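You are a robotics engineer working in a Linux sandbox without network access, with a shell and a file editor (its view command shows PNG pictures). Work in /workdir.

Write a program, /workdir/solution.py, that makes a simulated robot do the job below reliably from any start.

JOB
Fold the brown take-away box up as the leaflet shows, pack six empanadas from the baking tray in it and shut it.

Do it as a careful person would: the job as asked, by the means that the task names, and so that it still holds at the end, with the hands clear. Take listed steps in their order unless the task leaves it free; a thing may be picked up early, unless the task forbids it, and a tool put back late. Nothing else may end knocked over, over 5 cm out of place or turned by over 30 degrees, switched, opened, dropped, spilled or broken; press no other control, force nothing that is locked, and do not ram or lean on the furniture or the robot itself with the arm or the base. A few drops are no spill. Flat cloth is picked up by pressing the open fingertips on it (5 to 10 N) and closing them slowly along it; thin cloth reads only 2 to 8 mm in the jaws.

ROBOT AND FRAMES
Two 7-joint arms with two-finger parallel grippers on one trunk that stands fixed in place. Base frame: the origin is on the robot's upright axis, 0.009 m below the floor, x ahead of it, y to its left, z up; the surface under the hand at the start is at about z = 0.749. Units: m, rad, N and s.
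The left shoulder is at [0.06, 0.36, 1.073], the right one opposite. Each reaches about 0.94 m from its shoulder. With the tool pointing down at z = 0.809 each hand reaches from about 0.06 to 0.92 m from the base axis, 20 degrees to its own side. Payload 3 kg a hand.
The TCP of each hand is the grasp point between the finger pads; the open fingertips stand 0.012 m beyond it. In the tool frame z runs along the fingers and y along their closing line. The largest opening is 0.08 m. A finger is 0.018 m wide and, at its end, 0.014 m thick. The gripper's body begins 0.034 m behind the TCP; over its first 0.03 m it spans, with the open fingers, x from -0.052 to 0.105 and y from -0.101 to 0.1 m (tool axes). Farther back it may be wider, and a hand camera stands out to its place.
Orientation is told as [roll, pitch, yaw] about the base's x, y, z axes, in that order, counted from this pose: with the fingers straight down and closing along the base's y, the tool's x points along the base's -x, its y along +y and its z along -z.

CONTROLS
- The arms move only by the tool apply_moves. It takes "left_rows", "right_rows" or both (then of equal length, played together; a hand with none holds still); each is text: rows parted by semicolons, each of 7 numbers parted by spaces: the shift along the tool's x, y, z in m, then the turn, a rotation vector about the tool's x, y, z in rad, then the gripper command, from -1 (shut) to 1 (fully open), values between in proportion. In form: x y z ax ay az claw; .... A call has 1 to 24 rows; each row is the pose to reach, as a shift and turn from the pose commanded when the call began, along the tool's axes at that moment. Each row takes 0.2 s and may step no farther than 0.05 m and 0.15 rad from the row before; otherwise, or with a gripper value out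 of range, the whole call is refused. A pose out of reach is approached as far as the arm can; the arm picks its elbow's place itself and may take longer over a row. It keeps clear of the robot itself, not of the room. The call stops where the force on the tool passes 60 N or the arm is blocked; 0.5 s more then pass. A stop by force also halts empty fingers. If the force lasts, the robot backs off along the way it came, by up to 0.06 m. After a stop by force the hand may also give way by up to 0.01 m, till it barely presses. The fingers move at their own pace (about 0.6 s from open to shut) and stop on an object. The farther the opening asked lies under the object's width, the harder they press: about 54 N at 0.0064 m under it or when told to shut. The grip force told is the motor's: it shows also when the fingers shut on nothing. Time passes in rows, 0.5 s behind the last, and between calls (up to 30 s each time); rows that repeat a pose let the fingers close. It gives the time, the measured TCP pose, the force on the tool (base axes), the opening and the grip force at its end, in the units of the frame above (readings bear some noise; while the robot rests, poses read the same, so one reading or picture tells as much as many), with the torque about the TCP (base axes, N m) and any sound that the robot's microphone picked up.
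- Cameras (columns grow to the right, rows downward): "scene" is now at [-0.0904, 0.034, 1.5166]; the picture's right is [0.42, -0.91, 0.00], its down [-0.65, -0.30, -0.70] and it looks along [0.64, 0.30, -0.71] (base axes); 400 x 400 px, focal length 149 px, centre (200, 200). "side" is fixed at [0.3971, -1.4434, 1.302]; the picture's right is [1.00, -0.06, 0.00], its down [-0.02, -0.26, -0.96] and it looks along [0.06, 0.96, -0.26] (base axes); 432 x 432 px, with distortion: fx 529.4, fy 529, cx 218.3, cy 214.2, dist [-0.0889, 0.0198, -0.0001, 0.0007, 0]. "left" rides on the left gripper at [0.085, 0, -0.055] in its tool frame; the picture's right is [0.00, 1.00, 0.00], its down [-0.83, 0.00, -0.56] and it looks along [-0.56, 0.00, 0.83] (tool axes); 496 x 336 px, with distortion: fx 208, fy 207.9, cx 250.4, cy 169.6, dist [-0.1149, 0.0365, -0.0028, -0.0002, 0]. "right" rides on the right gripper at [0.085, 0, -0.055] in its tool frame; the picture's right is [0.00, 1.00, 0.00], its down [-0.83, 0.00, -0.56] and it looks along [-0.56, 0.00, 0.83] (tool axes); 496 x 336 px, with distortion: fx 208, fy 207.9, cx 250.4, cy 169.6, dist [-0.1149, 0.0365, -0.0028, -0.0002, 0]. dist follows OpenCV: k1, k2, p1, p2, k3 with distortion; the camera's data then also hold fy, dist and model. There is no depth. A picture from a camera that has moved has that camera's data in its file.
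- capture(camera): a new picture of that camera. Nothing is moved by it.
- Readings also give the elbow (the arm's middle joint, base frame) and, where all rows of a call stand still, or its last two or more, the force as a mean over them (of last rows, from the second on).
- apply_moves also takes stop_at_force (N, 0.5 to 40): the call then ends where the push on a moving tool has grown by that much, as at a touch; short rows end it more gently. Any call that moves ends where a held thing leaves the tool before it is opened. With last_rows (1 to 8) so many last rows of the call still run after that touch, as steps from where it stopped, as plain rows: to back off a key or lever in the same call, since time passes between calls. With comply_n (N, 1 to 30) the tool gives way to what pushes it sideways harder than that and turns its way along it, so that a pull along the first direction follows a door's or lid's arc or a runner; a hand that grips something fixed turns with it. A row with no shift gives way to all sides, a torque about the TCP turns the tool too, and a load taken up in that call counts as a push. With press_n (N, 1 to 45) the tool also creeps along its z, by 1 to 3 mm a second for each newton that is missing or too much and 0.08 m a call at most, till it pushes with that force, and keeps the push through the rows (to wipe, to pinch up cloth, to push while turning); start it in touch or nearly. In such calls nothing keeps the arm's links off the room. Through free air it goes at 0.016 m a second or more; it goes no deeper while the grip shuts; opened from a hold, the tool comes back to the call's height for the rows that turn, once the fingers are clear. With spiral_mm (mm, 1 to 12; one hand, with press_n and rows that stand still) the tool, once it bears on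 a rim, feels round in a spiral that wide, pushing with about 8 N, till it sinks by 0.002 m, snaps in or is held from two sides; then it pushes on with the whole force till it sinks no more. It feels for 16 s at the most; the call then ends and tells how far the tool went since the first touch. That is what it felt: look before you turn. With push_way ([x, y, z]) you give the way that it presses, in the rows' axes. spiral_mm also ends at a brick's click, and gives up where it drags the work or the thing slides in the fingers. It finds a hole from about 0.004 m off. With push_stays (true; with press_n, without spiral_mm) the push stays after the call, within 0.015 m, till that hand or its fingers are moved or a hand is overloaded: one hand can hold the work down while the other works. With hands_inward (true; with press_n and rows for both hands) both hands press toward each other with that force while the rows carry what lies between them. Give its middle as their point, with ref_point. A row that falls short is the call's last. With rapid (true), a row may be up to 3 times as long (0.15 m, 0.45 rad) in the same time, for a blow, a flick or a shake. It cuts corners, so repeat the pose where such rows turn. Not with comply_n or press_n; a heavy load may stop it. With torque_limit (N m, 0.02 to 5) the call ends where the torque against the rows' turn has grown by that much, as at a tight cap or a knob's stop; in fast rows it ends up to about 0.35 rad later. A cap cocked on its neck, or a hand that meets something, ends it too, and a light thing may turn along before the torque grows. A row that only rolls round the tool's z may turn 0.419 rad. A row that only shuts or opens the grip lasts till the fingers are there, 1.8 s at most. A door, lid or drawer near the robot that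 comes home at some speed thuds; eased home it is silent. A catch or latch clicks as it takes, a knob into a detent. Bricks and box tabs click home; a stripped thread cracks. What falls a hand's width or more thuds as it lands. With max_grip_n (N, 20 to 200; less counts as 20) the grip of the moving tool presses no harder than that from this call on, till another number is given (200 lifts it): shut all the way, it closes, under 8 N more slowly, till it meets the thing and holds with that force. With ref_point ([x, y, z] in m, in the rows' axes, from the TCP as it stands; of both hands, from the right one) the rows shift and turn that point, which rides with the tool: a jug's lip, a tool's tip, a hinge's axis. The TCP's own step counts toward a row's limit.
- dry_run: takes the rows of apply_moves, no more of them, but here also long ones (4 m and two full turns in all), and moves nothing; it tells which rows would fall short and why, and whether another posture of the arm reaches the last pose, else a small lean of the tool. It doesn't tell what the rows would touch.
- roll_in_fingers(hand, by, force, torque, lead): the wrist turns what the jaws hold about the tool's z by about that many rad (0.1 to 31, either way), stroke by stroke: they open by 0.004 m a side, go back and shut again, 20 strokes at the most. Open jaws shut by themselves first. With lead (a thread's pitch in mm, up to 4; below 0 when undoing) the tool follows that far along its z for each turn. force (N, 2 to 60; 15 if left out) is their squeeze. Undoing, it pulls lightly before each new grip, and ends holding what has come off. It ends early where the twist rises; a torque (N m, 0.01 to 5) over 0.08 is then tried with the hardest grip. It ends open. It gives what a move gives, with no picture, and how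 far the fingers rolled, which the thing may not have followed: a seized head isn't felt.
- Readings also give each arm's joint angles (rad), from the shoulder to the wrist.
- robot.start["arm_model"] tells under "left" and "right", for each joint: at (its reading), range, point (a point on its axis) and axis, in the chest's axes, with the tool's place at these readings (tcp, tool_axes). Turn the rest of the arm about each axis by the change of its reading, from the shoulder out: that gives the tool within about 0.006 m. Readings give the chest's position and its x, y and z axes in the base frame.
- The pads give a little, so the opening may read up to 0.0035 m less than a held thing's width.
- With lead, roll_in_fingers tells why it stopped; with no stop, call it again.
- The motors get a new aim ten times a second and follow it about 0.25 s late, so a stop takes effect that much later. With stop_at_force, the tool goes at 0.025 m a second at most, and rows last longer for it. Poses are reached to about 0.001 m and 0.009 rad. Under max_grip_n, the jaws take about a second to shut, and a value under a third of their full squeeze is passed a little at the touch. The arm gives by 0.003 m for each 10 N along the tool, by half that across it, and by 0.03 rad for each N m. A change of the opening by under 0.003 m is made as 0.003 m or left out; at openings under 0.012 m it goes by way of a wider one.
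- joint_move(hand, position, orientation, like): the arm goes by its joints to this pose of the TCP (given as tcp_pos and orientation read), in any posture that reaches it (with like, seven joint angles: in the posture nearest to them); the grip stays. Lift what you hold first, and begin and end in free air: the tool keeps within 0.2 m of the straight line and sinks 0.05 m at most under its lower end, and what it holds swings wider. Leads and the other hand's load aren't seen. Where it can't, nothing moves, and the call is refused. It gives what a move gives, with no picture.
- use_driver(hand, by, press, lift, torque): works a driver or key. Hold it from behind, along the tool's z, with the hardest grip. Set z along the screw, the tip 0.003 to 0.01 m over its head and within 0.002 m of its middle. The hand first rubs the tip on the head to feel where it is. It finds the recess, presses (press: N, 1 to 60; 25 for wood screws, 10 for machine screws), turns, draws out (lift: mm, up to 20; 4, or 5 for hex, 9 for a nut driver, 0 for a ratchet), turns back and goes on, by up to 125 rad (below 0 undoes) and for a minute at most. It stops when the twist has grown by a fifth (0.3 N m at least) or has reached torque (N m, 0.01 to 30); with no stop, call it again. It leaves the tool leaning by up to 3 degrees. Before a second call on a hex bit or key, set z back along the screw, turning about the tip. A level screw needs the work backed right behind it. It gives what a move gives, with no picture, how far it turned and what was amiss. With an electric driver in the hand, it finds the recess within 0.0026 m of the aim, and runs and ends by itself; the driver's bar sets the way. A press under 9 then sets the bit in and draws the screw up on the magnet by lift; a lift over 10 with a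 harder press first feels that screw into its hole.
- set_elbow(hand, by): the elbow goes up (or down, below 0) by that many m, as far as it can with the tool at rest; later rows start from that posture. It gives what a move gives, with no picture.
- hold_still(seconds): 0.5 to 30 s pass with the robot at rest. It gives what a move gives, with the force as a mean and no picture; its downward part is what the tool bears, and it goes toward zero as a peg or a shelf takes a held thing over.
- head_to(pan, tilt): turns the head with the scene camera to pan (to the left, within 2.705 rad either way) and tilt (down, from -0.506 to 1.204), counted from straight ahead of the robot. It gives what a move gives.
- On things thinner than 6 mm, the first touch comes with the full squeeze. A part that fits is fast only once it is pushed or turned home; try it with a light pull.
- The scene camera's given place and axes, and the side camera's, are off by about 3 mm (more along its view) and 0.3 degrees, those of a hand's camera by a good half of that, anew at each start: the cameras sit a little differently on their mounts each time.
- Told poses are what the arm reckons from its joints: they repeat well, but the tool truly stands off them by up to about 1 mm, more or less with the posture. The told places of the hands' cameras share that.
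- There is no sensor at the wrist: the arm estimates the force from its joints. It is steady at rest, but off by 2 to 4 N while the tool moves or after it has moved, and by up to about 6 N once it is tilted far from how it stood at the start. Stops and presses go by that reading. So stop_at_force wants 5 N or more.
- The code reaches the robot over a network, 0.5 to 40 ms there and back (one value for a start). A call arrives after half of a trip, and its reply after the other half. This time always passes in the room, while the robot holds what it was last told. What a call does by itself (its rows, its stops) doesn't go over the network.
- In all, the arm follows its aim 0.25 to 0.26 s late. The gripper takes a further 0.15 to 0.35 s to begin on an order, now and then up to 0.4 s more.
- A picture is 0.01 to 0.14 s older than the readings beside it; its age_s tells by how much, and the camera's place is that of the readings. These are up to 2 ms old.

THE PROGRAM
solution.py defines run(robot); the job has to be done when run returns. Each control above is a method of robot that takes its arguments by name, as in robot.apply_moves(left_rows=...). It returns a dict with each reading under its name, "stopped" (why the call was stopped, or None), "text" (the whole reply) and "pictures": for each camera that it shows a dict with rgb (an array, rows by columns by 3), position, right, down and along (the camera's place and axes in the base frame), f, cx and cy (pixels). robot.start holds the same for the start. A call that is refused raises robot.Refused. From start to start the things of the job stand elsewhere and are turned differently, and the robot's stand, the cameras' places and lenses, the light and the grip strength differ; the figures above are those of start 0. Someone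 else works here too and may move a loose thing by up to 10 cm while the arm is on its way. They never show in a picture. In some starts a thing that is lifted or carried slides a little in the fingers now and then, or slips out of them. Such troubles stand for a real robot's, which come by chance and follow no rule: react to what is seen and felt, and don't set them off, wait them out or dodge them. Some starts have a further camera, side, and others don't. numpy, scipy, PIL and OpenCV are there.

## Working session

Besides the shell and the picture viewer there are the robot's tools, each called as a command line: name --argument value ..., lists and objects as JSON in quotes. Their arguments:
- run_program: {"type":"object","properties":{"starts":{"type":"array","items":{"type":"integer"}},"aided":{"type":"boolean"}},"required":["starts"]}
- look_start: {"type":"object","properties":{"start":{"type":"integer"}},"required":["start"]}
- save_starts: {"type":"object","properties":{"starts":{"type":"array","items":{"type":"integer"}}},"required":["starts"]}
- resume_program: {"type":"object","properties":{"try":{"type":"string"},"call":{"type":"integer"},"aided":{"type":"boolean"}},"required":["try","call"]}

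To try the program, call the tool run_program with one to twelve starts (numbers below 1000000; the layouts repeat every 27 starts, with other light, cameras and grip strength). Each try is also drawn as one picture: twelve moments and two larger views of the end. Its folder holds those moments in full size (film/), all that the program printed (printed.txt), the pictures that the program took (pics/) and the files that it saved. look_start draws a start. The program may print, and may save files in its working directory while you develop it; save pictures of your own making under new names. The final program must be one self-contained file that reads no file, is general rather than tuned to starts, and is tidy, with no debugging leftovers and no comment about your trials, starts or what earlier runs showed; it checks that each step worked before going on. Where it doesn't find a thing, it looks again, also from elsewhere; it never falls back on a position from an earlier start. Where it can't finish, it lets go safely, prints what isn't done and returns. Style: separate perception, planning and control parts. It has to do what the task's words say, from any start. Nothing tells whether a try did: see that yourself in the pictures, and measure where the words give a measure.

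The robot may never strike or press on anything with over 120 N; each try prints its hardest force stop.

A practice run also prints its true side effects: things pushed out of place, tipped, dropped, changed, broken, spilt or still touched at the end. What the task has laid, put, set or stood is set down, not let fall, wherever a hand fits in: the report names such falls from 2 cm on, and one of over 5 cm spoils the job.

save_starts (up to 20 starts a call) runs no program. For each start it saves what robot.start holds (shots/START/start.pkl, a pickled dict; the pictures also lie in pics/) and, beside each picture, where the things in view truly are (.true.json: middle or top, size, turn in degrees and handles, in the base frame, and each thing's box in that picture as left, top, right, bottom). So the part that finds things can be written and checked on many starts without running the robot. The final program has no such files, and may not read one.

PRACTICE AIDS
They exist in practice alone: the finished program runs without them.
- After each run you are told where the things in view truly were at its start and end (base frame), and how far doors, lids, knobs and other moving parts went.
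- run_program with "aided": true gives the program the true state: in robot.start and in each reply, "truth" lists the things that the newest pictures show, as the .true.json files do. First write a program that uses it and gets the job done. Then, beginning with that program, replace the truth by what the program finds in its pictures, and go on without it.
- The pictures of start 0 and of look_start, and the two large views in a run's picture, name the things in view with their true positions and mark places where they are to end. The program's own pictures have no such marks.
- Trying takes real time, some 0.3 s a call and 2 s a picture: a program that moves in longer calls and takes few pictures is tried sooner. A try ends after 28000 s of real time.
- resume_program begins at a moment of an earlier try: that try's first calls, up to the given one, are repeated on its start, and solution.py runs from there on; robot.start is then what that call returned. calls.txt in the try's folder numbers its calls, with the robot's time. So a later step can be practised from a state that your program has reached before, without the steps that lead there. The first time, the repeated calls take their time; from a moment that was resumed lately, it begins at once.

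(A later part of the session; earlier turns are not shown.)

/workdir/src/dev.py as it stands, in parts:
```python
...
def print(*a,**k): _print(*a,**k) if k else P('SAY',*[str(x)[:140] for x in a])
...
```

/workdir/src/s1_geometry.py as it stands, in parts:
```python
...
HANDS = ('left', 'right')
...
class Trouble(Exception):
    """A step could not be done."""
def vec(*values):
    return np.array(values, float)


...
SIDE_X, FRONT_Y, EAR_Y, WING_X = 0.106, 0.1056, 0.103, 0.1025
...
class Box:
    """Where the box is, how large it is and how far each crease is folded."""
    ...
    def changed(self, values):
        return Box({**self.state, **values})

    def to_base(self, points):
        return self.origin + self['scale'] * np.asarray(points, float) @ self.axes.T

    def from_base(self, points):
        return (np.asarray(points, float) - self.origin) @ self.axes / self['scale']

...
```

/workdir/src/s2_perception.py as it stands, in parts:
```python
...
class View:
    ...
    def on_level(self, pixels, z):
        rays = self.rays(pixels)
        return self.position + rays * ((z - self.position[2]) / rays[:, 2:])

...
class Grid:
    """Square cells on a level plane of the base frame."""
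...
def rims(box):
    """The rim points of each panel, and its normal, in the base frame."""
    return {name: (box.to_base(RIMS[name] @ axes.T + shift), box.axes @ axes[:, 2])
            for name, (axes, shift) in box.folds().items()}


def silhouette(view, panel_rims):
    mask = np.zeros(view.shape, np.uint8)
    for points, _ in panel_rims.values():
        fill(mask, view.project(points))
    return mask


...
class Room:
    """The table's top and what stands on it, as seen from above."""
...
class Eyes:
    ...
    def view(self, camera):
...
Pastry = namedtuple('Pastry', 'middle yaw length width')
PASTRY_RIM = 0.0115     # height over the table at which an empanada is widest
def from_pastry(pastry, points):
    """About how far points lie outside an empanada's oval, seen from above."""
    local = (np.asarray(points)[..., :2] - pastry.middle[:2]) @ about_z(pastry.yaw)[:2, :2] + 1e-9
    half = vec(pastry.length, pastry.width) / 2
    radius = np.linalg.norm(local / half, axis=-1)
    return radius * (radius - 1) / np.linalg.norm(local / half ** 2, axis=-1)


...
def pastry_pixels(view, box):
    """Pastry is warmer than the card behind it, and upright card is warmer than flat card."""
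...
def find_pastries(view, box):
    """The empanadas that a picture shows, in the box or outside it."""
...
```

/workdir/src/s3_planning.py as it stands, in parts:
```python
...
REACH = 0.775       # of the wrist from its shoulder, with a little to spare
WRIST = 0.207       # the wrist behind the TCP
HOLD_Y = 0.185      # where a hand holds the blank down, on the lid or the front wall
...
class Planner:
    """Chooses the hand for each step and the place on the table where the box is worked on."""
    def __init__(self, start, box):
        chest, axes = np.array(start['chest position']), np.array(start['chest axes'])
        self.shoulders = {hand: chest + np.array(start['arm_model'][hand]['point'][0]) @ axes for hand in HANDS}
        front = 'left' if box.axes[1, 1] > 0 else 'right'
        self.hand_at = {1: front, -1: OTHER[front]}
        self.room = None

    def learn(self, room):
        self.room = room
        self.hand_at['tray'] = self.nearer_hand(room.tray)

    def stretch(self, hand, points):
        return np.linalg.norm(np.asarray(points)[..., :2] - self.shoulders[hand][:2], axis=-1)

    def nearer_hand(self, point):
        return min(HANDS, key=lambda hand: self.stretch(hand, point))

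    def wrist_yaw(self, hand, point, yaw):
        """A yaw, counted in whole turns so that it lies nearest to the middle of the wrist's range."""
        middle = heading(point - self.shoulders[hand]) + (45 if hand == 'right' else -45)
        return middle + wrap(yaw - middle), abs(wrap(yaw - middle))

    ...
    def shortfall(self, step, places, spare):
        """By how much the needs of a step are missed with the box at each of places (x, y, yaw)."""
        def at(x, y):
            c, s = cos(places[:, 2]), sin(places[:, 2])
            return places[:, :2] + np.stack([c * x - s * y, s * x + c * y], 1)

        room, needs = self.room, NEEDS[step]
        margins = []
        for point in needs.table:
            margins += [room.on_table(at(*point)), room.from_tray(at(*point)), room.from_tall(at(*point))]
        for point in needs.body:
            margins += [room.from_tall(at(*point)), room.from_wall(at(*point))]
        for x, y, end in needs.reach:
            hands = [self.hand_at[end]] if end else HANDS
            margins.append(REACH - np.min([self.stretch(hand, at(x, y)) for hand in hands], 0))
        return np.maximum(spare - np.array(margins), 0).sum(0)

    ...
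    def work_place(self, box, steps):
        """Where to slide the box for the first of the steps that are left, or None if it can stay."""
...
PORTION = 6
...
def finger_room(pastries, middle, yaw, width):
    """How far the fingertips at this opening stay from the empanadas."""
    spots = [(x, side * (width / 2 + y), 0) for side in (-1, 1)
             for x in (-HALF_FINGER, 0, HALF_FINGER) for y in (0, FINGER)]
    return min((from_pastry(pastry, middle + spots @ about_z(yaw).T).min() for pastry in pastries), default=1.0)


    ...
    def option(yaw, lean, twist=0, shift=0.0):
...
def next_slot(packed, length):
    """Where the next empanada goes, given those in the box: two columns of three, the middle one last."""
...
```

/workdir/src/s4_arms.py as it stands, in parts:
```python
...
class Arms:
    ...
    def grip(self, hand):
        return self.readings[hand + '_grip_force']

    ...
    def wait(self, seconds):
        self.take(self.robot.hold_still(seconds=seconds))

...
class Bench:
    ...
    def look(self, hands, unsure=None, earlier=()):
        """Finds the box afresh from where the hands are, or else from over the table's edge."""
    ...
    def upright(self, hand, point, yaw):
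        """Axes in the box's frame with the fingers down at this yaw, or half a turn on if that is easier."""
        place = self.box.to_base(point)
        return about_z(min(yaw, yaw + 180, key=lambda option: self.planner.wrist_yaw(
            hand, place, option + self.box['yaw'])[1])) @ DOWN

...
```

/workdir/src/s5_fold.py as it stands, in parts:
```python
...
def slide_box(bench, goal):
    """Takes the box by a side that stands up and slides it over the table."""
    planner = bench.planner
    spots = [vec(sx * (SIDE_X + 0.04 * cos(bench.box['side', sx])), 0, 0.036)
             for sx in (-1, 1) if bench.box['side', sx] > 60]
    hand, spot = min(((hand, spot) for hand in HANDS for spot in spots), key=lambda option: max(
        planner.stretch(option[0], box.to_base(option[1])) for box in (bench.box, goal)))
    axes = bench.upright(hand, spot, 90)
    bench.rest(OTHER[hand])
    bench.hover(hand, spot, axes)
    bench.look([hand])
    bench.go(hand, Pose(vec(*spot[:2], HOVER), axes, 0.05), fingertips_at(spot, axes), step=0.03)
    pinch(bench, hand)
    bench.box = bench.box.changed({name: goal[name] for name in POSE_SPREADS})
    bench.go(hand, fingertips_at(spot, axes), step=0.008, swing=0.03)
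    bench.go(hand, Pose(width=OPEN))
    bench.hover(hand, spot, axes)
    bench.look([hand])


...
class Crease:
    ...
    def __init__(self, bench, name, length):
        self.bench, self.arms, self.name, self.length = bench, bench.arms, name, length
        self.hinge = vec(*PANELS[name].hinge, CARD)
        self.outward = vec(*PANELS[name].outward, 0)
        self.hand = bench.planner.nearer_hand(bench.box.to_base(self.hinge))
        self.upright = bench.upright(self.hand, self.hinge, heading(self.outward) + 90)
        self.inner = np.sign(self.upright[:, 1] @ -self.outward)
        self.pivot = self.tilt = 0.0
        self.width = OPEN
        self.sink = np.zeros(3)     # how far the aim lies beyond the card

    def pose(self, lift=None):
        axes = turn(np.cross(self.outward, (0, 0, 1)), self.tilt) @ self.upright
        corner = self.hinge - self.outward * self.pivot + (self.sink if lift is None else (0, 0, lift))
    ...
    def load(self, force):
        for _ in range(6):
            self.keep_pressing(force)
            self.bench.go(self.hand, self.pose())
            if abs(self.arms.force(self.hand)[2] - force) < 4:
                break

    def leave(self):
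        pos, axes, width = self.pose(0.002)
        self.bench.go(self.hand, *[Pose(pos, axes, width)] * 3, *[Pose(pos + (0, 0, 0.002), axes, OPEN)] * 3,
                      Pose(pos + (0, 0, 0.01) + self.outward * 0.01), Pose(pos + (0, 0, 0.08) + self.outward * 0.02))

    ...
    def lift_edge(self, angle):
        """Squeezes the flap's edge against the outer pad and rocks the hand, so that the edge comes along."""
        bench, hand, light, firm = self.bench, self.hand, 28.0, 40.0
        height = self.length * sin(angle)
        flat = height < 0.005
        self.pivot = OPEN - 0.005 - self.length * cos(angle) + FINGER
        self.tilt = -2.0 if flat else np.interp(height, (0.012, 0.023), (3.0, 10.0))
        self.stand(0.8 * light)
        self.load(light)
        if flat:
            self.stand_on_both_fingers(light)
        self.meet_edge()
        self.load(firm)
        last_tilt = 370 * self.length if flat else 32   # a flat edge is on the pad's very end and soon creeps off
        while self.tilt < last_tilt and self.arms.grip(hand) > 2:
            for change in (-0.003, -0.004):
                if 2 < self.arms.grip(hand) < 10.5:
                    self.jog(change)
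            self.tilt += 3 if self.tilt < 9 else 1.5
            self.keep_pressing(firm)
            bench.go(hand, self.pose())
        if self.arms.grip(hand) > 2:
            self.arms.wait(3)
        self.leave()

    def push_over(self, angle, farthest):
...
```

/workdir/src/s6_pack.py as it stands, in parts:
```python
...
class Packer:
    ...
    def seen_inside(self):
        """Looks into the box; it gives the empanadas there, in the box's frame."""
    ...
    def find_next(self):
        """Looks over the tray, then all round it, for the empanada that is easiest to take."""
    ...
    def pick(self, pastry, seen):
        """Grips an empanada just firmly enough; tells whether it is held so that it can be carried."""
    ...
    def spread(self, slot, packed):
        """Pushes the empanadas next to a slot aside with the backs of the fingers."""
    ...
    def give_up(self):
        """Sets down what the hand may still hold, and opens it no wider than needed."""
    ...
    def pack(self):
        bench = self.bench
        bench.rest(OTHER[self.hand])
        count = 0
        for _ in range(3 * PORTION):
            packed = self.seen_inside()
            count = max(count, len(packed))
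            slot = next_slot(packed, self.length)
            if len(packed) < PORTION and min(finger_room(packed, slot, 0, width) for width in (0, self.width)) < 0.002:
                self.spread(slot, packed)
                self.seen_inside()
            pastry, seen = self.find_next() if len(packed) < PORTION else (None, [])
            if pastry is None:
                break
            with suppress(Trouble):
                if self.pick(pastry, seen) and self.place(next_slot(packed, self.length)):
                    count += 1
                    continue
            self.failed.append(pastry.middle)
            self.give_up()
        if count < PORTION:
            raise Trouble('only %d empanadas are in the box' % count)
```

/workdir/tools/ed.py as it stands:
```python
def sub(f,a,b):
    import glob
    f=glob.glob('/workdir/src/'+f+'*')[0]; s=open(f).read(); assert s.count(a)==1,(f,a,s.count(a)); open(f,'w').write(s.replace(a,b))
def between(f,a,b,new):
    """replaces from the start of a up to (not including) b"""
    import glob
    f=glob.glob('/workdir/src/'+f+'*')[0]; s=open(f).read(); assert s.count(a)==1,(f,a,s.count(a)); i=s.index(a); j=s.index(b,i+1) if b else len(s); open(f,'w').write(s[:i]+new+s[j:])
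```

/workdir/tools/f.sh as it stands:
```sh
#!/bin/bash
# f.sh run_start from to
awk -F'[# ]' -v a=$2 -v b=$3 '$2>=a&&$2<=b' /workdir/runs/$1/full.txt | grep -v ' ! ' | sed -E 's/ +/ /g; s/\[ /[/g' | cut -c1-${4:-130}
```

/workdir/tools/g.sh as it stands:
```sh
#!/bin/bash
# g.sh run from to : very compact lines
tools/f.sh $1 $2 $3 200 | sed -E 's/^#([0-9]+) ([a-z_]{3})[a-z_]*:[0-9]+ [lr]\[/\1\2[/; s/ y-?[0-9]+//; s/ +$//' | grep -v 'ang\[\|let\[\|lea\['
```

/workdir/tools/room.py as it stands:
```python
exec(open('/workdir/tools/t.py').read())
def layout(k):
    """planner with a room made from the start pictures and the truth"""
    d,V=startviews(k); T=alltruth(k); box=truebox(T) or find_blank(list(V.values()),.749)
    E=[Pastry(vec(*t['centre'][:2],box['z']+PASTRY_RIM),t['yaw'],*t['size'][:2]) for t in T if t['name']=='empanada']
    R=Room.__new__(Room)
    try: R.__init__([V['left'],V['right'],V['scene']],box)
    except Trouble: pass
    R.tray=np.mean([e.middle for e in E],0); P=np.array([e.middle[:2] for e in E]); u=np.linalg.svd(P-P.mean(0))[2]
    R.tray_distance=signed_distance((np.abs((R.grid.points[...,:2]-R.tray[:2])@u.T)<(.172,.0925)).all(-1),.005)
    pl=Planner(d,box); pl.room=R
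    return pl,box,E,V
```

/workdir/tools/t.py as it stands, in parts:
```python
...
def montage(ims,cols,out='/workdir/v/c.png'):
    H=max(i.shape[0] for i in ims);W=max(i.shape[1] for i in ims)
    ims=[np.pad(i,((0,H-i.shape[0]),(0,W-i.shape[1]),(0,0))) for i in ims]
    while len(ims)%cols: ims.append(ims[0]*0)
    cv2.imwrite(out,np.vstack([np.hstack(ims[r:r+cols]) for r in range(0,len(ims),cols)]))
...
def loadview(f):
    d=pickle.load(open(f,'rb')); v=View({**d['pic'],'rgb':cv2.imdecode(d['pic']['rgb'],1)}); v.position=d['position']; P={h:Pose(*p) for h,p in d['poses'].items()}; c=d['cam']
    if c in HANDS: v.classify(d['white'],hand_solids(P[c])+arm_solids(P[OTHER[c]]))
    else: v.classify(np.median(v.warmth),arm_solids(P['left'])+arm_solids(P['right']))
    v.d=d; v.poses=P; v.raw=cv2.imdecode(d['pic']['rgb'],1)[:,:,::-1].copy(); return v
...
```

```bash
cd /workdir; tools/l.sh 4
```

```text
--- 075_start0
#8 survey [0.6194 0.1782 0.7504] yaw-17 scale 1.0000 d[ 0 -1 0] y0  |#8side,-1 S- -2(0); S- 5(9); S- 15(17); S- 33(35); S- 80(79); |#138side,1 S+ 0(0); S+ 1(4); S+ 14(15); S+ 37(37);
#270 look 0.97 d[-6  6  0] y0 S+ 89(81) |#270ears,1 slid [0.5267 0.044 ] 22  E-+ 88(89) E++ 88(89); |#305ears,-1 E-- 88(89) E+- 88(89); |#332 top -3(0); top 1(0); top -2(1); top -1(1); top 0(1); top 1(1); top 0(2); top 3(3); top 3(4); top 4(5);
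#647 SAY Trying again to crease the inner wall: a flap does not stay up
#657 around  0.96 d[ 0 -1  0] y-0 top 6(7); top 13(16); top 38(18) inn 0(22); top 72(49); |#764front CLICK#806 fro 92(90) S- 90(76); |#810wing,-1 W- -0(0); W- 8(9); W- 39(41); W- 56(58); |#904wing,1 W+ 1(0); W+ 6(7); W+ 15(18); W+ 44(46); W+ 60(58); |#1034flap slid [0.5242 0.0125] 23  fla 0(0); fla 11(11); fla 44(44); fla 88(85); |#1142pack in0 r0.36g1.9 in1 r0.39g1.8 in2 in2 r0.47g1.9 in3 r0.49g1.8 in4 r0.58g2.2 in5 in5
#1356 pick False r0.60 W48.8 w40.7 g1.0 z8.5 in5 in5 r0.51g2.3 in6 |#1401lid bac 1(-0) lid -1(0); bac 17(16) lid -3(-2); wings spot56,158 bac=90 lid=57 W-=87 W+=87 fla=83; _flap spot55,154 bac=90 lid=79 W-=87 W+=88 fla=95;
#1463 around  0.97 d[0 1 0] y0 W- 86(87) W+ 88(88); check spot55,154 bac=90 lid=90 W-=87 W+=88 fla=90; |#1465 end t1984 real2125
--- 075_start12
#8 survey [ 0.5258 -0.4257 0.7493] yaw-44 scale 1.0000 d[0 1 0] y0  |#8side,-1 S- 1(0); S- 10(11); S- 34(33); S- 80(81); |#147side,1 slid [ 0.4634 -0.3079] -10  S+ 0(0); S+ 12(12); S+ 34(35); S+ 80(80); |#292ears,1
#296 ! slide_box 1043 right hand out of reach, approached as far as the arm can: row 3 (row 3: the arm would meet the robot's body; short by 0.024 m and 0.0 rad)
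#296 TROUBLE in slide_box a hand fell short of its aim
#296 SAY Trying again to fold the front ears in: a hand fell short of its aim
#305 around  0.83 d[1 0 0] y-1
#310 ! slide_box 1043 right hand out of reach, approached as far as the arm can: row 2 (row 2: the arm would meet the robot's body; short by 0.006 m and 0.0 rad)
#310 TROUBLE in slide_box a hand fell short of its aim
#310 SAY Trying again to fold the front ears in: a hand fell short of its aim
#319 around  0.83 d[1 0 0] y-1
#324 ! slide_box 1043 right hand out of reach, approached as far as the arm can: row 2 (row 2: the arm would meet the robot's body; short by 0.003 m and 0.0 rad)
#324 TROUBLE in slide_box a hand fell short of its aim
#324 END a hand fell short of its aim |#326 end t442 real495
--- 075_start17
#8 survey [0.4965 0.123 0.7339] yaw-24 scale 1.0000 d[ 0 0 -1] y0  |#8side,-1 S- -0(0); S- 9(11); S- 30(32); !#134:push_over:60N S- 31(32); S- 79(80); |#154side,1 S+ -2(0); S+ -2(0); S+ -1(0); S+ 1(1); S+ 12(13);
#340 look 0.79 d[-1  6 -1] y0 S+ 37(36) S+ 81(80); |#355ears,1 E-+ 88(88) E++ 88(89); |#382ears,-1 E-- 88(89) E+- 88(89); |#408 top 1(0); top 3(-1); top 5(1); top 22(1) inn 0(25); top 37(2) inn 0(40); top 76(2) inn 0(80); |#632front~ CLICK#664 fro 92(90) S- 89(76) S+ 89(76); |#668wing,-1 slid [0.5313 0.0845] -1  W- 1(0); W- 9(9); W- 38(38); W- 57(56); |#808wing,1 W+ -1(0); W+ -1(0); W+ 9(12); W+ 42(42); W+ 59(59); |#958flap fla 0(0); fla 10(11); fla 40(41); fla 88(86); |#1092pack in0~~ r0.39g1.9 in1~~ r0.39g1.8 in3~~ r0.50g2.2 in3 in3~~ r0.50g2.4 in4~ r0.61g1.8 in5 in5~~ r0.61g2.0 in6 |#1316lid bac -0(-0) lid -0(0); bac 16(16) lid -2(-2); wings spot50,160 bac=90 lid=58 W-=87 W+=87 fla=84; _flap spot48,157 bac=90 lid=80 W-=87 W+=87 fla=95;
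#1382 around  1.00 d[-2 -1 -1] y0 W- 83(88) W+ 88(88); check spot48,157 bac=90 lid=91 W-=88 W+=88 fla=90; |#1384 end t2109 real2297
--- 075_start5
#8 survey [0.6116 0.1158 0.7443] yaw-16 scale 1.0000 d[-1 0 -2] y0  |#8side,-1 S- -2(0); S- 6(9); S- 30(30); S- 78(79); |#109side,1 S+ -1(1); S+ -2(1); S+ 11(14); S+ 36(37); S+ 81(81); |#243ears,1 E-+ 88(90) E++ 88(89); |#269ears,-1 E-- 88(89) E+- 88(89); |#296 top 0(0); top 2(-1); top 7(0); top 28(1) inn 0(33); top 69(2) inn 0(73); |#444front~~ CLICK#478 fro 92(90) S- 89(75) S+ 90(77); |#482wing,-1 slid [0.5652 0.0241] 9  W- -0(0); W- 9(10); W- 40(40); W- 58(58); |#591wing,1 W+ 0(1); W+ 9(12); W+ 43(44); W+ 58(58); |#698flap fla -1(0); fla 8(11); fla 42(43); fla 88(87); |#805pack in0 r0.43g2.0 in1 r0.49g2.2 in2 in2 r0.52g2.5 in3 r0.57g2.7 in4 r0.66g1.8 in5 in5
#972 pick False r0.62 W46.1 w44.1 g2.6 z6.7 in5 in5 r0.57g1.8 in6 |#1008lid bac -0(0) lid 0(0); bac 14(13) lid 0(2); wings spot53,158 bac=90 lid=58 W-=88 W+=87 fla=82; _flap spot53,157 bac=90 lid=78 W-=88 W+=88 fla=96;
#1069 around  0.99 d[-1  1 -2] y-0 W- 82(88) W+ 88(88); check spot53,157 bac=90 lid=90 W-=88 W+=88 fla=90; |#1071 end t1510 real1670
```

```bash
cd /workdir
sed -i 's/ +\$\/\/. | grep/ +$\/\/; s\/ J .*\/\/'"'"' | grep/' tools/g.sh; cat tools/g.sh | tail -1 | cut -c1-200; tools/g.sh 075_start0 365 430 | tr '\n' ';'; echo; echo; tools/g.sh 075_start17 160 205 | tr '\n' ';'
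```

```text
tools/f.sh $1 $2 $3 200 | sed -E 's/^#([0-9]+) ([a-z_]{3})[a-z_]*:[0-9]+ [lr]\[/\1\2[/; s/ y-?[0-9]+//; s/ +$//; s/ J .*//' | grep -v 'ang\[\|let\[\|lea\[' 
367unt[1 81 151] t-0.2 F[-1 0 -1] w80.2/0.0 g0;#370 look 0.88 d[0 0 0] top 1(0);371sta[0 179 18] t1.8 F[-1 1 -1] w80.2/79.0 g0;372sta[0 179 12] t1.3 F[-7 5 27] w80.2/79.0 g0;373loa[0 179 12] t1.3 F[-7 5 27] w80.2/79.0 g0;374sta[0 179 12] t1.3 F[-5 4 24] w79.4/79.0 g0;375sta[0 179 12] t1.3 F[-2 7 22] w79.4/79.0 g0 d[-1 -1 0];376sta[0 179 12] t1.1 F[-3 5 23] w79.8/79.0 g0;377sta[0 179 12] t1.2 F[-3 4 28] w79.8/79.0 g0;378jog[0 178 12] t1.3 F[-4 4 29] w76.4/76.8 g0 d[0 0 0];379jog[1 178 13] t1.3 F[-2 8 30] w75.2/73.4 g10;380loa[1 178 13] t1.3 F[-3 8 35] w75.2/73.4 g9;381loa[1 178 13] t1.3 F[-4 4 37] w75.2/73.4 g9;382jog[1 178 12] t1.3 F[-4 6 37] w75.2/72.2 g16;383lif[1 177 13] t-0.4 F[-3 7 33] w74.9/72.2 g15 inn=0 top=2;384lif[0 176 15] t-3.1 F[-3 7 32] w74.9/72.2 g15 inn=2 top=4;385lif[0 176 17] t-5.9 F[-4 5 35] w74.5/72.2 g13 inn=4 top=6;386lif[0 174 19] t-8.5 F[-1 5 36] w74.5/72.2 g12 inn=6 top=8;387lif[0 174 20] t-10.0 F[-4 9 40] w74.1/72.2 g10 inn=8 top=9;388jog[0 174 20] t-10.2 F[-3 8 39] w74.1/71.1 g16;389lif[1 173 21] t-11.3 F[-4 8 39] w73.7/71.1 g14 inn=9 top=10;390lif[1 173 22] t-12.7 F[-1 3 38] w73.7/71.1 g13 inn=10 top=11;391lif[0 172 23] t-14.3 F[0 5 43] w73.3/71.1 g11 inn=11 top=12;392lif[0 171 25] t-15.6 F[-4 3 39] w73.0/71.1 g10 inn=12 top=13;393jog[0 171 25] t-15.6 F[-2 5 41] w73.0/70.0 g15;394lif[0 170 26] t-17.1 F[1 5 42] w72.6/70.0 g14 inn=14 top=14;395lif[0 170 26] t-17.1 F[0 5 42] w72.2/0.0 g13;398unt[1 79 150] t-0.5 F[-3 1 0] w79.8/0.0 g0;#401 look 0.88 d[0 0 0] top -2(1);402sta[1 178 19] t1.9 F[1 0 1] w79.8/79.0 g0;403sta[0 178 13] t1.4 F[-1 2 26] w80.2/79.0 g0;404loa[0 178 13] t1.3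 F[-1 3 28] w80.2/79.0 g0;405sta[1 177 13] t1.3 F[-1 1 20] w79.4/79.0 g0 d[0 -1 0];406sta[1 177 12] t1.2 F[-2 2 24] w79.4/79.0 g0 d[1 -2 0];407sta[2 177 12] t1.0 F[-1 2 24] w79.4/79.0 g0 d[1 -2 0];408sta[2 177 12] t1.2 F[-1 3 28] w79.4/79.0 g0;409jog[2 176 12] t1.3 F[-2 3 27] w76.0/76.4 g0;410jog[2 176 12] t1.3 F[0 6 28] w75.2/73.0 g12;411loa[2 175 12] t1.3 F[-1 7 33] w75.2/73.0 g12;412loa[2 175 12] t1.3 F[-2 6 35] w75.2/73.0 g12;413loa[2 175 12] t1.3 F[-2 3 37] w75.2/73.0 g12;414lif[2 175 14] t-0.3 F[-1 6 35] w75.2/73.0 g11 inn=0 top=2;415lif[2 174 15] t-2.6 F[-2 6 36] w75.2/73.0 g11 inn=2 top=4;416lif[2 173 17] t-5.5 F[-2 7 36] w74.9/73.0 g10 inn=4 top=6;417jog[2 173 17] t-5.4 F[-2 8 37] w74.9/71.9 g16;418lif[2 172 19] t-8.4 F[-1 7 38] w74.5/71.9 g14 inn=6 top=8;419lif[2 171 20] t-9.8 F[-1 3 38] w74.5/71.9 g13 inn=7 top=9;420lif[2 171 21] t-11.0 F[0 4 38] w74.1/71.9 g12 inn=8 top=10;421lif[2 170 22] t-12.4 F[-1 5 38] w73.7/71.9 g11 inn=9 top=11;422lif[2 170 23] t-14.0 F[2 5 43] w73.3/71.9 g9 inn=11 top=12;423jog[2 170 23] t-13.9 F[2 5 43] w73.3/70.3 g16;424lif[2 169 24] t-15.4 F[0 5 42] w73.0/70.3 g14 d[2 -2 0] inn=12 top=13;425lif[2 168 26] t-17.0 F[1 2 40] w72.6/70.3 g12 inn=14 top=14;426lif[2 168 26] t-17.0 F[1 2 40] w72.6/0.0 g12 d[2 -2 0];429unt[1 79 150] t-0.2 F[1 -3 1] w79.4/0.0 g0;

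160sta[125 0 13] t-1.4 F[-11 1 22] w79.8/79.0 g0 d[0 0 -1];161loa[125 0 13] t-1.3 F[-5 1 22] w79.8/79.0 g0;162loa[125 0 13] t-1.3 F[-6 2 24] w79.8/79.0 g0;163sta[125 0 13] t-0.7 F[1 -1 21] w80.1/79.0 g0;164sta[125 0 13] t-1.3 F[0 0 24] w79.5/79.0 g0;165jog[125 0 13] t-1.3 F[1 1 25] w78.9/76.5 g6;166loa[125 0 13] t-1.3 F[0 1 27] w78.9/76.5 g6;167loa[125 0 13] t-1.3 F[-2 1 32] w78.9/76.5 g7;168loa[125 0 13] t-1.3 F[-4 2 36] w78.9/76.5 g6;169loa[125 0 13] t-1.3 F[-1 1 37] w78.6/76.5 g6;170jog[125 0 13] t-1.3 F[0 1 37] w78.6/75.6 g8;171jog[125 0 13] t-1.3 F[3 2 36] w77.7/74.6 g8 d[1 0 -1];172lif[123 0 14] t0.4 F[3 1 32] w74.7/74.6 g0;#177 look 0.88 d[0 1 -1] S+ -2(0);178sta[124 0 19] t-1.9 F[1 -1 2] w79.8/79.0 g0;179sta[124 0 13] t-1.4 F[-11 1 25] w79.2/79.0 g0;180loa[124 0 13] t-1.4 F[-5 1 24] w79.2/79.0 g0;181sta[124 0 13] t-1.2 F[-2 0 20] w80.1/79.0 g0;182sta[124 0 13] t-0.9 F[-2 1 22] w80.1/79.0 g0;183sta[125 0 13] t-1.3 F[-4 0 25] w79.8/79.0 g0;184jog[124 0 13] t-1.3 F[0 0 24] w78.9/76.8 g6;185loa[124 0 13] t-1.3 F[-2 0 28] w78.9/76.8 g6;186loa[124 0 13] t-1.3 F[-4 0 32] w78.9/76.8 g6;187loa[125 0 13] t-1.3 F[-5 0 35] w78.9/76.8 g6;188loa[125 0 13] t-1.3 F[-4 1 36] w78.6/76.8 g5;189loa[125 0 13] t-1.3 F[-3 0 37] w78.6/76.8 g6;190jog[125 0 13] t-1.3 F[0 1 36] w78.6/75.6 g9;191jog[125 0 13] t-1.3 F[-1 1 36] w77.7/74.6 g9 d[1 0 -1];192lif[122 0 14] t0.3 F[1 3 36] w75.0/74.6 g0 d[0 0 -1];#197 look 0.87 d[-1 2 -1] S+ -1(0);198sta[124 -1 19] t-1.9 F[1 0 0] w79.8/79.0 g0;199sta[124 0 13] t-1.4 F[-12 1 24] w78.9/79.0 g0;200loa[124 0 13] t-1.4 F[-9 0 25] w78.9/79.0 g0 d[0 3 -1];201sta[124 0 13] t-1.2 F[2 -2 18] w79.5/79.0 g0;202sta[124 0 13] t-1.3 F[-2 -2 22] w79.5/79.0 g0;203jog[123 0 13] t-1.3 F[1 -2 21] w77.7/76.5 g4 d[0 2 -1];204loa[123 0 13] t-1.3 F[1 -2 24] w77.7/76.5 g3;205loa[123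 0 13] t-1.3 F[-3 0 29] w77.7/76.5 g3;
```

```bash
cd /workdir && cat > tools/lifts.py <<'E'
import sys,re,glob
for f in [f for a in sys.argv[1:] for f in sorted(glob.glob('/workdir/runs/%s*/full.txt'%a))]:
    print(f.split('/')[-2]); cur=None; out=[]
    for l in open(f):
        m=re.match(r'#(\d+) look.* (S[-+]|W[-+]|top|fla) (-?\d+)\((-?\d+)\)',l)
        if m:
            if cur and cur['rows'] and cur['a']<6 and cur['n']==m[2]:
                R=cur['rows']; k=next((i for i,r in enumerate(R) if r[0]=='lift_edge'),None)
                if k:
                    st=[r for r in R if r[0]=='stand_on_']; lv=[r for r in R[:k] if r[0]=='stand'][-1]
                    last=[r for r in R if r[0]=='lift_edge'][-1]
                    out.append('%s#%s lv%.1f n%d t%.1f Fx%d g%s>%d %s%.0f=%s'%(m[2],cur['c'],abs(lv[1]),len(st),abs(R[k-1][1]),R[k-1][4],'/'.join(str(r[3]) for r in R[:k] if r[0]=='jog' and r[3]>1),R[k][3],'ok' if last[3]>2 else 'OFF',abs(last[1]),m[3]))
            cur=dict(c=m[1],n=m[2],a=int(m[3]),rows=[])
        m=re.match(r'#\d+ (\w+):\d+ [lr]\[.*?\] t(-?[\d.]+) F\[(.*?)\] w([\d.]+)/[\d.]+ g(\d+)',l)
        if m and cur: F=list(map(int,m[3].split())); cur['rows'].append((m[1],float(m[2]),float(m[4]),int(m[5]),F[0] if cur['n'][0] in 'SW' else F[1]))
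    print('; '.join(out))
E
python tools/lifts.py 075 071
python - <<'E'
exec(open('tools/t.py').read())
ims=[]
for l in open('runs/075_start17/log.txt'):
    if ' in (' in l and l.split('T:')[0].count('(')!=l.split('T:')[1].count('('):
        print(l); v=loadview('runs/075_start17/view%04d.pkl'%int(l[1:5])); b=Box(v.d['box']); P=find_pastries(v,b)
        for p in P: print(np.round(b.from_base(p.middle)*1e3),p.yaw,p.length,p.width)
        ims+=[v.raw,np.uint8(pastry_pixels(v,b)[...,None]*v.raw)]
montage(ims,2)
E
```

```text
075_start0
S-#14 lv1.4 n7 t1.3 Fx-9 g8/15>15 ok16=5; S-#47 lv1.4 n6 t1.3 Fx-8 g3/15>13 ok16=15; S+#142 lv1.4 n3 t1.1 Fx-1 g2/12>11 OFF14=1; S+#171 lv1.4 n2 t1.3 Fx-5 g13>12 ok18=14; top#338 lv1.4 n5 t1.3 Fx7 g4/16>15 ok17=1; top#370 lv1.3 n4 t1.3 Fx6 g10/16>15 ok17=-2; top#401 lv1.4 n4 t1.3 Fx3 g12>11 ok17=-1; top#432 lv1.3 n4 t1.3 Fx4 g11>10 ok17=0; top#462 lv1.4 n5 t1.3 Fx5 g15>14 ok17=1; top#494 lv1.3 n4 t1.3 Fx6 g9/15>16 ok17=0; top#525 lv1.4 n3 t1.3 Fx5 g14>12 ok18=3; top#556 lv1.4 n4 t1.3 Fx5 g12>12 ok17=3; top#587 lv1.4 n6 t1.2 Fx6 g10/16>15 ok18=4; top#621 lv1.4 n3 t1.3 Fx8 g5/15>13 ok18=6; W-#815 lv1.4 n5 t1.3 Fx-8 g2/6/16>15 ok13=8; W+#908 lv1.4 n2 t1.3 Fx3 g4/7/12>11 OFF15=6; fla#1047 lv1.4 n4 t1.2 Fx-3 g2/3/14>14 ok15=11
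075_start12
S-#13 lv1.4 n4 t1.3 Fx-6 g7/7/11>11 ok17=10; S+#159 lv1.3 n3 t1.3 Fx0 g4/7/6>2 ok18=12
075_start17
S-#14 lv1.4 n5 t1.3 Fx-8 g2/7/7/5>4 ok17=9; S+#158 lv1.4 n2 t1.3 Fx3 g6/8/8>0 OFF0=-2; S+#177 lv1.4 n3 t1.3 Fx-1 g6/9/9>0 OFF0=-1; S+#197 lv1.4 n2 t1.3 Fx0 g4/8/8>2 OFF0=1; S+#216 lv1.4 n3 t1.3 Fx1 g2/2/4/8/11>10 ok18=12; top#414 lv1.3 n3 t1.2 Fx2 g5/8/6>3 ok19=3; top#464 lv1.3 n3 t1.2 Fx4 g7/7/11>1 OFF0=5; top#482 lv1.8 n0 t0.6 Fx4 g4/8/11>10 ok31=22; W-#684 lv1.3 n5 t1.2 Fx-10 g2/6/6/11>10 ok12=9; W+#812 lv1.4 n4 t1.2 Fx-1 g5/8/8>1 OFF0=-1; W+#832 lv1.4 n2 t1.3 Fx-2 g5/8/8>3 ok15=9; fla#963 lv1.3 n5 t1.2 Fx-7 g4/9/10>10 ok14=10
075_start5
S-#14 lv1.4 n5 t1.3 Fx-10 g6/12>12 ok15=6; S+#113 lv1.4 n3 t1.3 Fx-4 g8/12>0 OFF1=-2; S+#135 lv1.4 n2 t1.4 Fx-1 g2/2/7/12>12 ok20=11; top#303 lv1.4 n2 t1.3 Fx2 g9/13>4 ok18=2; top#338 lv1.4 n4 t1.2 Fx1 g2/8/12>11 ok19=7; W-#497 lv1.4 n4 t1.3 Fx-9 g8/14>12 ok13=9; W+#595 lv1.4 n2 t1.3 Fx-2 g3/8/12>11 ok15=9; fla#703 lv1.4 n4 t1.3 Fx-1 g8/13>12 ok14=8
071_start10
S-#16 lv1.2 n5 t1.2 Fx-7 g8/20>19 OFF28=17; S+#114 lv1.5 n3 t1.4 Fx0 g2/7/20>18 OFF29=15; top#206 lv1.3 n5 t1.2 Fx7 g5/6/26>25 ok31=21; W+#309 lv1.2 n3 t1.2 Fx-1 g4/12>11 OFF23=18; fla#402 lv1.3 n3 t1.3 Fx-4 g16>15 OFF18=9
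071_start13
S-#17 lv1.4 n5 t1.3 Fx-7 g8/16>16 OFF31=23; top#113 lv1.4 n5 t1.3 Fx5 g2/12>11 ok32=22; W-#222 lv1.4 n6 t1.3 Fx-5 g3/16>14 OFF20=14; fla#313 lv1.4 n2 t1.3 Fx-3 g2/3/16>14 ok32=34
#1170 in (49,-53 y1) (61,57 y-47) (49,7 y-44) T: (50,-47,12 y-178) (49,42,12 y-179)

[ 49. -53.  11.] -1.9090965560189603 0.09154759095726273 0.06528197023754295
[61. 57. 11.] -50.492988127709985 0.09935241893686522 0.057584781393542395
[49.  7. 12.] -47.06580899535748 0.10414781669914547 0.06208605661370159
```

View /workdir/v/c.png

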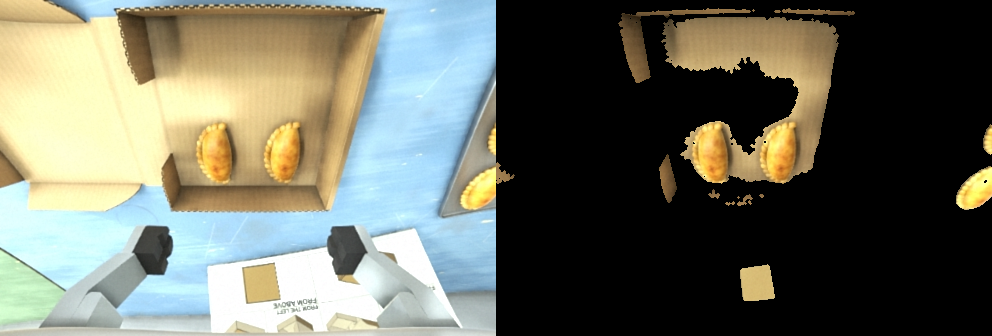

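```bash
cd /workdir && python - <<'E'
exec(open('tools/ed.py').read())
sub('s5',"""        last_tilt = 370 * self.length if flat else 32   # a flat edge is on the pad's very end and soon creeps off
        while self.tilt < last_tilt and self.arms.grip(hand) > 2:
            for change in (-0.003, -0.004):
                if 2 < self.arms.grip(hand) < 10.5:""","""        while self.tilt < (self.first_tilt if flat else 32) and self.arms.grip(hand) > 2:
            for change in (-0.003, -0.004):
                if 2 < self.arms.grip(hand) < (7 if self.tilt < 2 else 10.5):""")
sub('s5',"""            self.arms.wait(3)
        self.leave()""","""            self.arms.wait(3)
            self.first_tilt = min(self.first_tilt + 4, 32)
        self.leave()""")
sub('s5',"""beyond the card
""","""beyond the card
        # A flat edge soon creeps off the pad's very end, but the inner wall's double crease has to be bent farther.
        self.first_tilt = 29 if name == 'top' else 370 * length
""")
E
cat > tools/ins.py <<'E'
exec(open('/workdir/tools/t.py').read())
def inside_views(pat='*'):
    for f in sorted(glob.glob(f'/workdir/runs/{pat}/log.txt')):
        for l in open(f):
            m=re.match(r'#(\d+) in ',l)
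            if m:
                v=loadview(f[:-7]+'view%04d.pkl'%int(m[1])); v.box=Box(v.d['box']); v.name=f.split('/')[-2]+'#'+m[1]
                v.E=[Pastry(vec(*t['centre'][:2],v.box['z']+PASTRY_RIM),t['yaw'],*t['size'][:2]) for t in v.d['truth'] if t['name']=='empanada']
                yield v
E
python - <<'E'
exec(open('tools/ins.py').read())
for v in inside_views():
    b=v.box; n=sum(np.abs(b.from_base(e.middle)).max()<.1 for e in v.E)
    if n not in (2,6) or globals().get('last')==(v.name[:11],n): continue
    last=(v.name[:11],n)
    H,W=v.shape; px=np.stack(np.meshgrid(np.arange(W),np.arange(H)),-1).reshape(-1,2)+.5
    gap=np.min([from_pastry(e,v.on_level(px,b['z']+z)) for e in v.E for z in (.0115,)],0).reshape(H,W)
    R=rims(b); fl=silhouette(v,{0:R['floor']})>0; up=silhouette(v,{k:r for k,r in R.items() if abs(r[1][2])<.7})>0
    pa=fl&~up&(gap<-.003); f=fl&~up&(gap>.004); w=up&(gap>.006)&v.card
    y=np.log((v.rgb[...,1]+4)/(v.rgb[...,2]+4))
    q=lambda a,m,ps:'/'.join('%.2f'%x for x in np.percentile(a[m],ps))
    print(v.name[:11],n,'floor',q(v.warmth,f,(10,50,95)),'all15',q(v.warmth,fl&~up,(15,)),'wall',q(v.warmth,w,(50,95)),'pastry',q(v.warmth,pa,(5,25,50)),'| GB floor',q(y,f,(50,95)),'wall',q(y,w,(95,)),'pastry',q(y,pa,(5,25,50)))
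E
```

```text
063_start6# 2 floor 0.43/0.48/0.57 all15 0.45 wall 0.55/0.67 pastry 0.67/0.82/0.98 | GB floor 0.28/0.33 wall 0.39 pastry 0.44/0.54/0.64
063_start6# 6 floor 0.44/0.48/0.73 all15 0.47 wall 0.55/0.70 pastry 0.66/0.84/0.97 | GB floor 0.28/0.46 wall 0.40 pastry 0.42/0.53/0.63
068_start13 2 floor 0.45/0.51/0.60 all15 0.47 wall 0.55/0.68 pastry 0.78/0.94/1.10 | GB floor 0.29/0.34 wall 0.40 pastry 0.48/0.59/0.68
068_start6# 2 floor 0.42/0.48/0.57 all15 0.44 wall 0.52/0.65 pastry 0.66/0.81/0.97 | GB floor 0.28/0.33 wall 0.37 pastry 0.43/0.54/0.64
068_start6# 6 floor 0.44/0.50/0.75 all15 0.48 wall 0.53/0.70 pastry 0.66/0.84/0.97 | GB floor 0.28/0.48 wall 0.39 pastry 0.42/0.54/0.63
075_start0# 2 floor 0.42/0.48/0.54 all15 0.43 wall 0.54/0.64 pastry 0.70/0.87/1.04 | GB floor 0.33/0.36 wall 0.42 pastry 0.49/0.61/0.71
075_start0# 6 floor 0.43/0.51/0.78 all15 0.48 wall 0.56/0.72 pastry 0.69/0.88/1.04 | GB floor 0.34/0.51 wall 0.46 pastry 0.46/0.59/0.70
075_start17 2 floor 0.43/0.56/0.62 all15 0.49 wall 0.64/0.77 pastry 0.69/0.89/1.12 | GB floor 0.36/0.39 wall 0.47 pastry 0.53/0.68/0.85
075_start17 6 floor 0.47/0.57/0.71 all15 0.54 wall 0.64/0.83 pastry 0.73/0.94/1.16 | GB floor 0.36/0.45 wall 0.50 pastry 0.51/0.67/0.83
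075_start5# 2 floor 0.43/0.49/0.55 all15 0.44 wall 0.55/0.68 pastry 0.72/0.88/1.03 | GB floor 0.18/0.21 wall 0.27 pastry 0.33/0.43/0.51
075_start5# 6 floor 0.44/0.51/0.63 all15 0.48 wall 0.56/0.73 pastry 0.70/0.88/1.02 | GB floor 0.18/0.25 wall 0.29 pastry 0.30/0.41/0.50
```

```bash
cd /workdir && python - <<'E'
exec(open('tools/ed.py').read())
between('s2',"    on_card, on_wall = (","    least = np.select","""    on_card, on_wall = (cv2.dilate(silhouette(view, part), np.ones((7, 7))) > 0 for part in (panel_rims, upright))
    floor = view.warmth[view.card & (silhouette(view, {'floor': panel_rims['floor']}) > 0) & ~on_wall]
    card = np.percentile(floor, 25) if len(floor) > 4000 else 0.47
""")
E
python - <<'E'
exec(open('tools/ins.py').read())
o={}
for v in inside_views():
    b=v.box; ins=lambda L:[e for e in L if np.abs(b.from_base(e.middle)).max()<SIDE_X]
    E=ins(v.E); P=ins(find_pastries(v,b))
    err=max([min(np.linalg.norm(p.middle-e.middle) for e in E) for p in P],default=0) if E else 0
    o.setdefault(v.name.split('#')[0],[]).append('%d/%d:%.0f'%(len(P),len(E),err*1e3))
for k in o: print(k,*o[k])
E
grep -A3 'pick False' runs/075_start0/log.txt | cut -c1-200; tools/g.sh 075_start0 1305 1358 | sed 's/ t-\?[0-9.]* F\[[^]]*\]//' | tr '\n' ';'
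```

```text
063_start6 0/0:0 1/1:5 2/2:5 2/2:5 3/3:5 4/4:5 5/5:5 5/5:5 6/6:5
068_start13 0/0:0 1/1:2 2/2:3 2/2:3 2/2:4 2/2:3 2/2:3 2/2:3 2/2:3 2/2:3 2/2:3
068_start6 0/0:0 1/1:4 2/2:5 2/2:6 3/3:7 4/4:6 5/5:6 5/5:6 6/6:6
075_start0 0/0:0 1/1:3 2/2:4 2/2:4 3/3:4 4/4:4 5/5:4 5/5:5 5/5:4 5/5:4 6/6:4
075_start17 0/0:0 1/1:3 2/2:4 3/3:4 3/3:4 4/4:4 5/5:4 5/5:4 6/6:5
075_start5 0/0:0 1/1:4 2/2:4 2/2:4 3/3:4 4/4:4 5/5:4 5/5:6 5/5:6 5/5:6 6/6:8
#1356 pick False r0.60 W48.8 w40.7 g1.0 z8.5
#1360 look 0.98 d[-1 -1  0] y-0
#1361 in (45,-4 y-2) (49,63 y3) (45,-67 y-1) (-48,-68 y3) (-50,66 y5) T: (47,-69,14 y-178) (52,64,14 y-176) (48,-4,14 y179) (-50,-68,14 y-177) (-50,66,14 y-175)
#1369 look 0.96 d[ 0 -1  0] y0
1306pla[-49 42 41] w44.1/44.6 g2;1307pla[-50 42 21] w44.1/44.6 g2;1308jog[-50 42 22] w49.0/49.1 g0;1309pla[-50 42 91] w49.0/49.1 g0;1310see[-5 0 190] w80.2/80.0 g0;#1311 look 0.97 0.97 d[0 -2 0];#1312 in (44,-68) (46,-5 y-2) (-49,-47 y1) (50,62 y3) (-53,41 y0) T: (48,-70,14 y-178) (53,63,14 y-176) (49,-6,14 y179) (-49,-48,14 y-179) (-50,41,14 y-179);1313spr[-49 -3 42] w0.0/0.0 g41;1314spr[-48 -4 22] w0.0/0.0 g41;1315spr[-48 -6 22] w57.0/56.6 g0 d[0 -4 0];1316spr[-48 -6 22] w38.0/37.6 g0;1317spr[-49 -6 92] w38.0/37.6 g0;1318see[-5 0 190] w80.2/80.0 g0;#1319 look 0.97 d[-1 -2 0];#1320 in (45,-4) (49,63 y3) (46,-68 y-1) (-50,65 y4) (-48,-68 y3) T: (47,-69,14 y-178) (53,64,14 y-176) (48,-4,14 y179) (-49,-69,14 y-177) (-50,66,14 y-175);1321fin[107 557 241] w80.2/80.0 g0;1322unt[107 557 241] w80.2/0.0 g0;1324loo[290 585 86] w80.2/80.0 g0;1326pic[274 589 87] w55.9/56.1 g0;1327pic[276 603 44] w55.9/56.1 g0;1328pic[277 604 18] w55.9/56.1 g0;1329pic[274 604 19] w55.9/56.1 g0;1330jog[274 604 19] w50.9/50.9 g0;1331jog[274 604 19] w47.9/48.8 g0;1332jog[274 604 19] w52.8/52.9 g0;1333jog[274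 604 19] w50.2/49.8 g0;1334jog[274 604 19] w47.1/48.1 g0;1335jog[274 604 19] w52.1/52.1 g0;1336jog[274 604 19] w49.0/49.1 g0;1337jog[274 604 19] w46.0/46.9 g0;1338jog[274 604 19] w50.9/51.0 g0;1339jog[274 604 19] w47.9/47.9 g0;1340jog[274 604 19] w44.8/45.8 g0;1341jog[274 604 19] w50.2/49.8 g0;1342jog[274 604 19] w47.1/47.2 g0;1343jog[274 604 19] w44.1/45.0 g0;1344jog[274 604 19] w49.0/49.1 g0;1345jog[274 604 19] w46.0/46.0 g0;1346jog[274 604 19] w42.9/43.9 g0;1347jog[274 604 19] w47.9/47.9 g0;1348jog[274 604 19] w44.8/44.9 g0;1349jog[274 604 19] w42.2/42.7 g1;1350jog[274 604 19] w47.1/47.2 g0;1351jog[274 604 19] w44.1/44.1 g0;1352jog[274 604 19] w41.4/42.0 g1;1353jog[274 604 19] w46.4/46.4 g0;1354jog[274 604 19] w43.3/43.4 g0;1355jog[274 604 19] w40.7/41.2 g2;1356pic[188 579 20] w40.7/41.2 g1;#1356 pick False r0.60 W48.8 w40.7 g1.0 z8.5;1358see[-5 0 191] w79.4/80.0 g0;
```

```bash
cd /workdir && python - <<'E'
exec(open('tools/ed.py').read())
sub('s3',"WRIST = 0.207 ","NEAREST = 0.32      # the same with the arm drawn in\nWRIST = 0.207 ")
between('s3',"    def nearer_hand","    def wrist_yaw",'''    def leeway(self, hand, points):
        """How far points lie inside the ring that a hand reaches with its fingers down."""
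        return np.minimum(REACH - self.stretch(hand, points), self.stretch(hand, points) - NEAREST)

    def nearer_hand(self, point):
        return min(HANDS, key=lambda hand: (max(-self.leeway(hand, point), 0), self.stretch(hand, point)))

''')
sub('s3',"REACH - np.min([self.stretch(hand, at(x, y)) for hand in hands], 0)","np.max([self.leeway(hand, at(x, y)) for hand in hands], 0)")
between('s5',"    hand, spot = min(((hand","    axes = bench.upright(hand, spot, 90)","""    hand, spot = max(product(HANDS, spots), key=lambda option: min(
        planner.leeway(option[0], box.to_base(option[1])) for box in (bench.box, goal)))
""")
between('s6',"        count = 0\n",None,'''        laid = 0
        for _ in range(3 * PORTION):
            packed = self.seen_inside()
            if min(laid, len(packed)) >= PORTION:
                return
            slot = next_slot(packed, self.length)
            if len(packed) < PORTION and min(finger_room(packed, slot, 0, width) for width in (0, self.width)) < 0.002:
                self.spread(slot, packed)
                packed = self.seen_inside()
            pastry, seen = self.find_next()
            if pastry is None:
                break
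            with suppress(Trouble):
                if self.pick(pastry, seen) and self.place(next_slot(packed, self.length)):
                    laid += 1
                    continue
            self.failed.append(pastry.middle)
            self.give_up()
        if max(laid, len(packed)) < PORTION:
            raise Trouble('only %d empanadas are in the box' % max(laid, len(packed)))
''')
E
cat > tools/plan.py <<'E'
exec(open('/workdir/tools/room.py').read())
def from_run(r):
    s=pickle.load(open(sorted(glob.glob(f'/workdir/runs/{r}/state*.pkl'))[0],'rb')); pl=Planner.__new__(Planner); pl.hand_at=s['hand_at']; pl.shoulders=s['shoulders']
    R=Room.__new__(Room); R.__dict__.update(s['room']); R.grid=Grid(R.grid[0],0.9,0.005); pl.learn(R); return pl,Box(s['box'])
def simulate(pl,box):
    place=lambda:vec(box['x'],box['y'],box['yaw'])[None]
    sides=sorted((-1,1),key=lambda sx:pl.shortfall(('side',sx),place(),.004)[0])
    steps=[('side',s) for s in sides]+[('ears',1),('ears',-1),'top','front']+[('wing',s) for s in sides]+['flap','pack','lid']; o='(%.2f %.2f %.0f)'%tuple(place()[0])
    while steps:
        k=steps[0]; g=max(box['side',-1],box['side',1])>60 and pl.work_place(box,steps)
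        if g: box=g; o+=' %s->(%.2f %.2f %.0f)'%(re.sub("[(' )]",'',str(k)),*place()[0])
        sf=pl.shortfall(k,place(),0)[0]
        if sf>0: o+=' !%s:%.0f'%(re.sub("[(' )]",'',str(k)),sf*1e3)
        ch={k:80.} if k[0] in('side','wing') or k in('top','flap') else {('ear',s,k[1]):89. for s in(-1,1)} if k[0]=='ears' else {'front':90.,'top':88.,'inner':92.} if k=='front' else {}
        box=box.changed(ch); steps.pop(0)
    return o
E
python - <<'E'
exec(open('tools/plan.py').read())
R={}
for f in sorted(glob.glob('runs/*/state00[01]*.pkl')): r=f.split('/')[1]; R[int(r.split('start')[1])%27]=r
for k in sorted(R):
    try: print(k,simulate(*from_run(R[k])))
    except Exception as e: print(k,e)
E
```

```text
0 (0.62 0.18 -17) ears,1->(0.53 0.04 22)
1 (0.66 0.12 -23) side,1->(0.56 -0.01 18)
3 (0.49 -0.05 -16) !side,-1:5 side,1->(0.47 0.08 -1) wing,-1->(0.46 0.10 5) wing,1->(0.45 0.10 1)
5 (0.61 0.12 -16) wing,-1->(0.57 0.02 9)
6 (0.63 -0.02 2) side,1->(0.61 -0.03 0)
7 (0.65 -0.06 -6) side,1->(0.62 -0.04 -4)
10 (0.51 0.18 -5) wing,-1->(0.49 0.12 6)
12 (0.53 -0.43 -44) side,1->(0.47 -0.32 -9) ears,1->(0.50 -0.25 1) top->(0.46 -0.32 -8)
13 (0.55 -0.05 11) side,1->(0.54 -0.05 7)
17 (0.50 0.12 -24) wing,-1->(0.52 0.09 -0)
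21 (0.61 0.16 18) ears,-1->(0.53 0.09 11)
```

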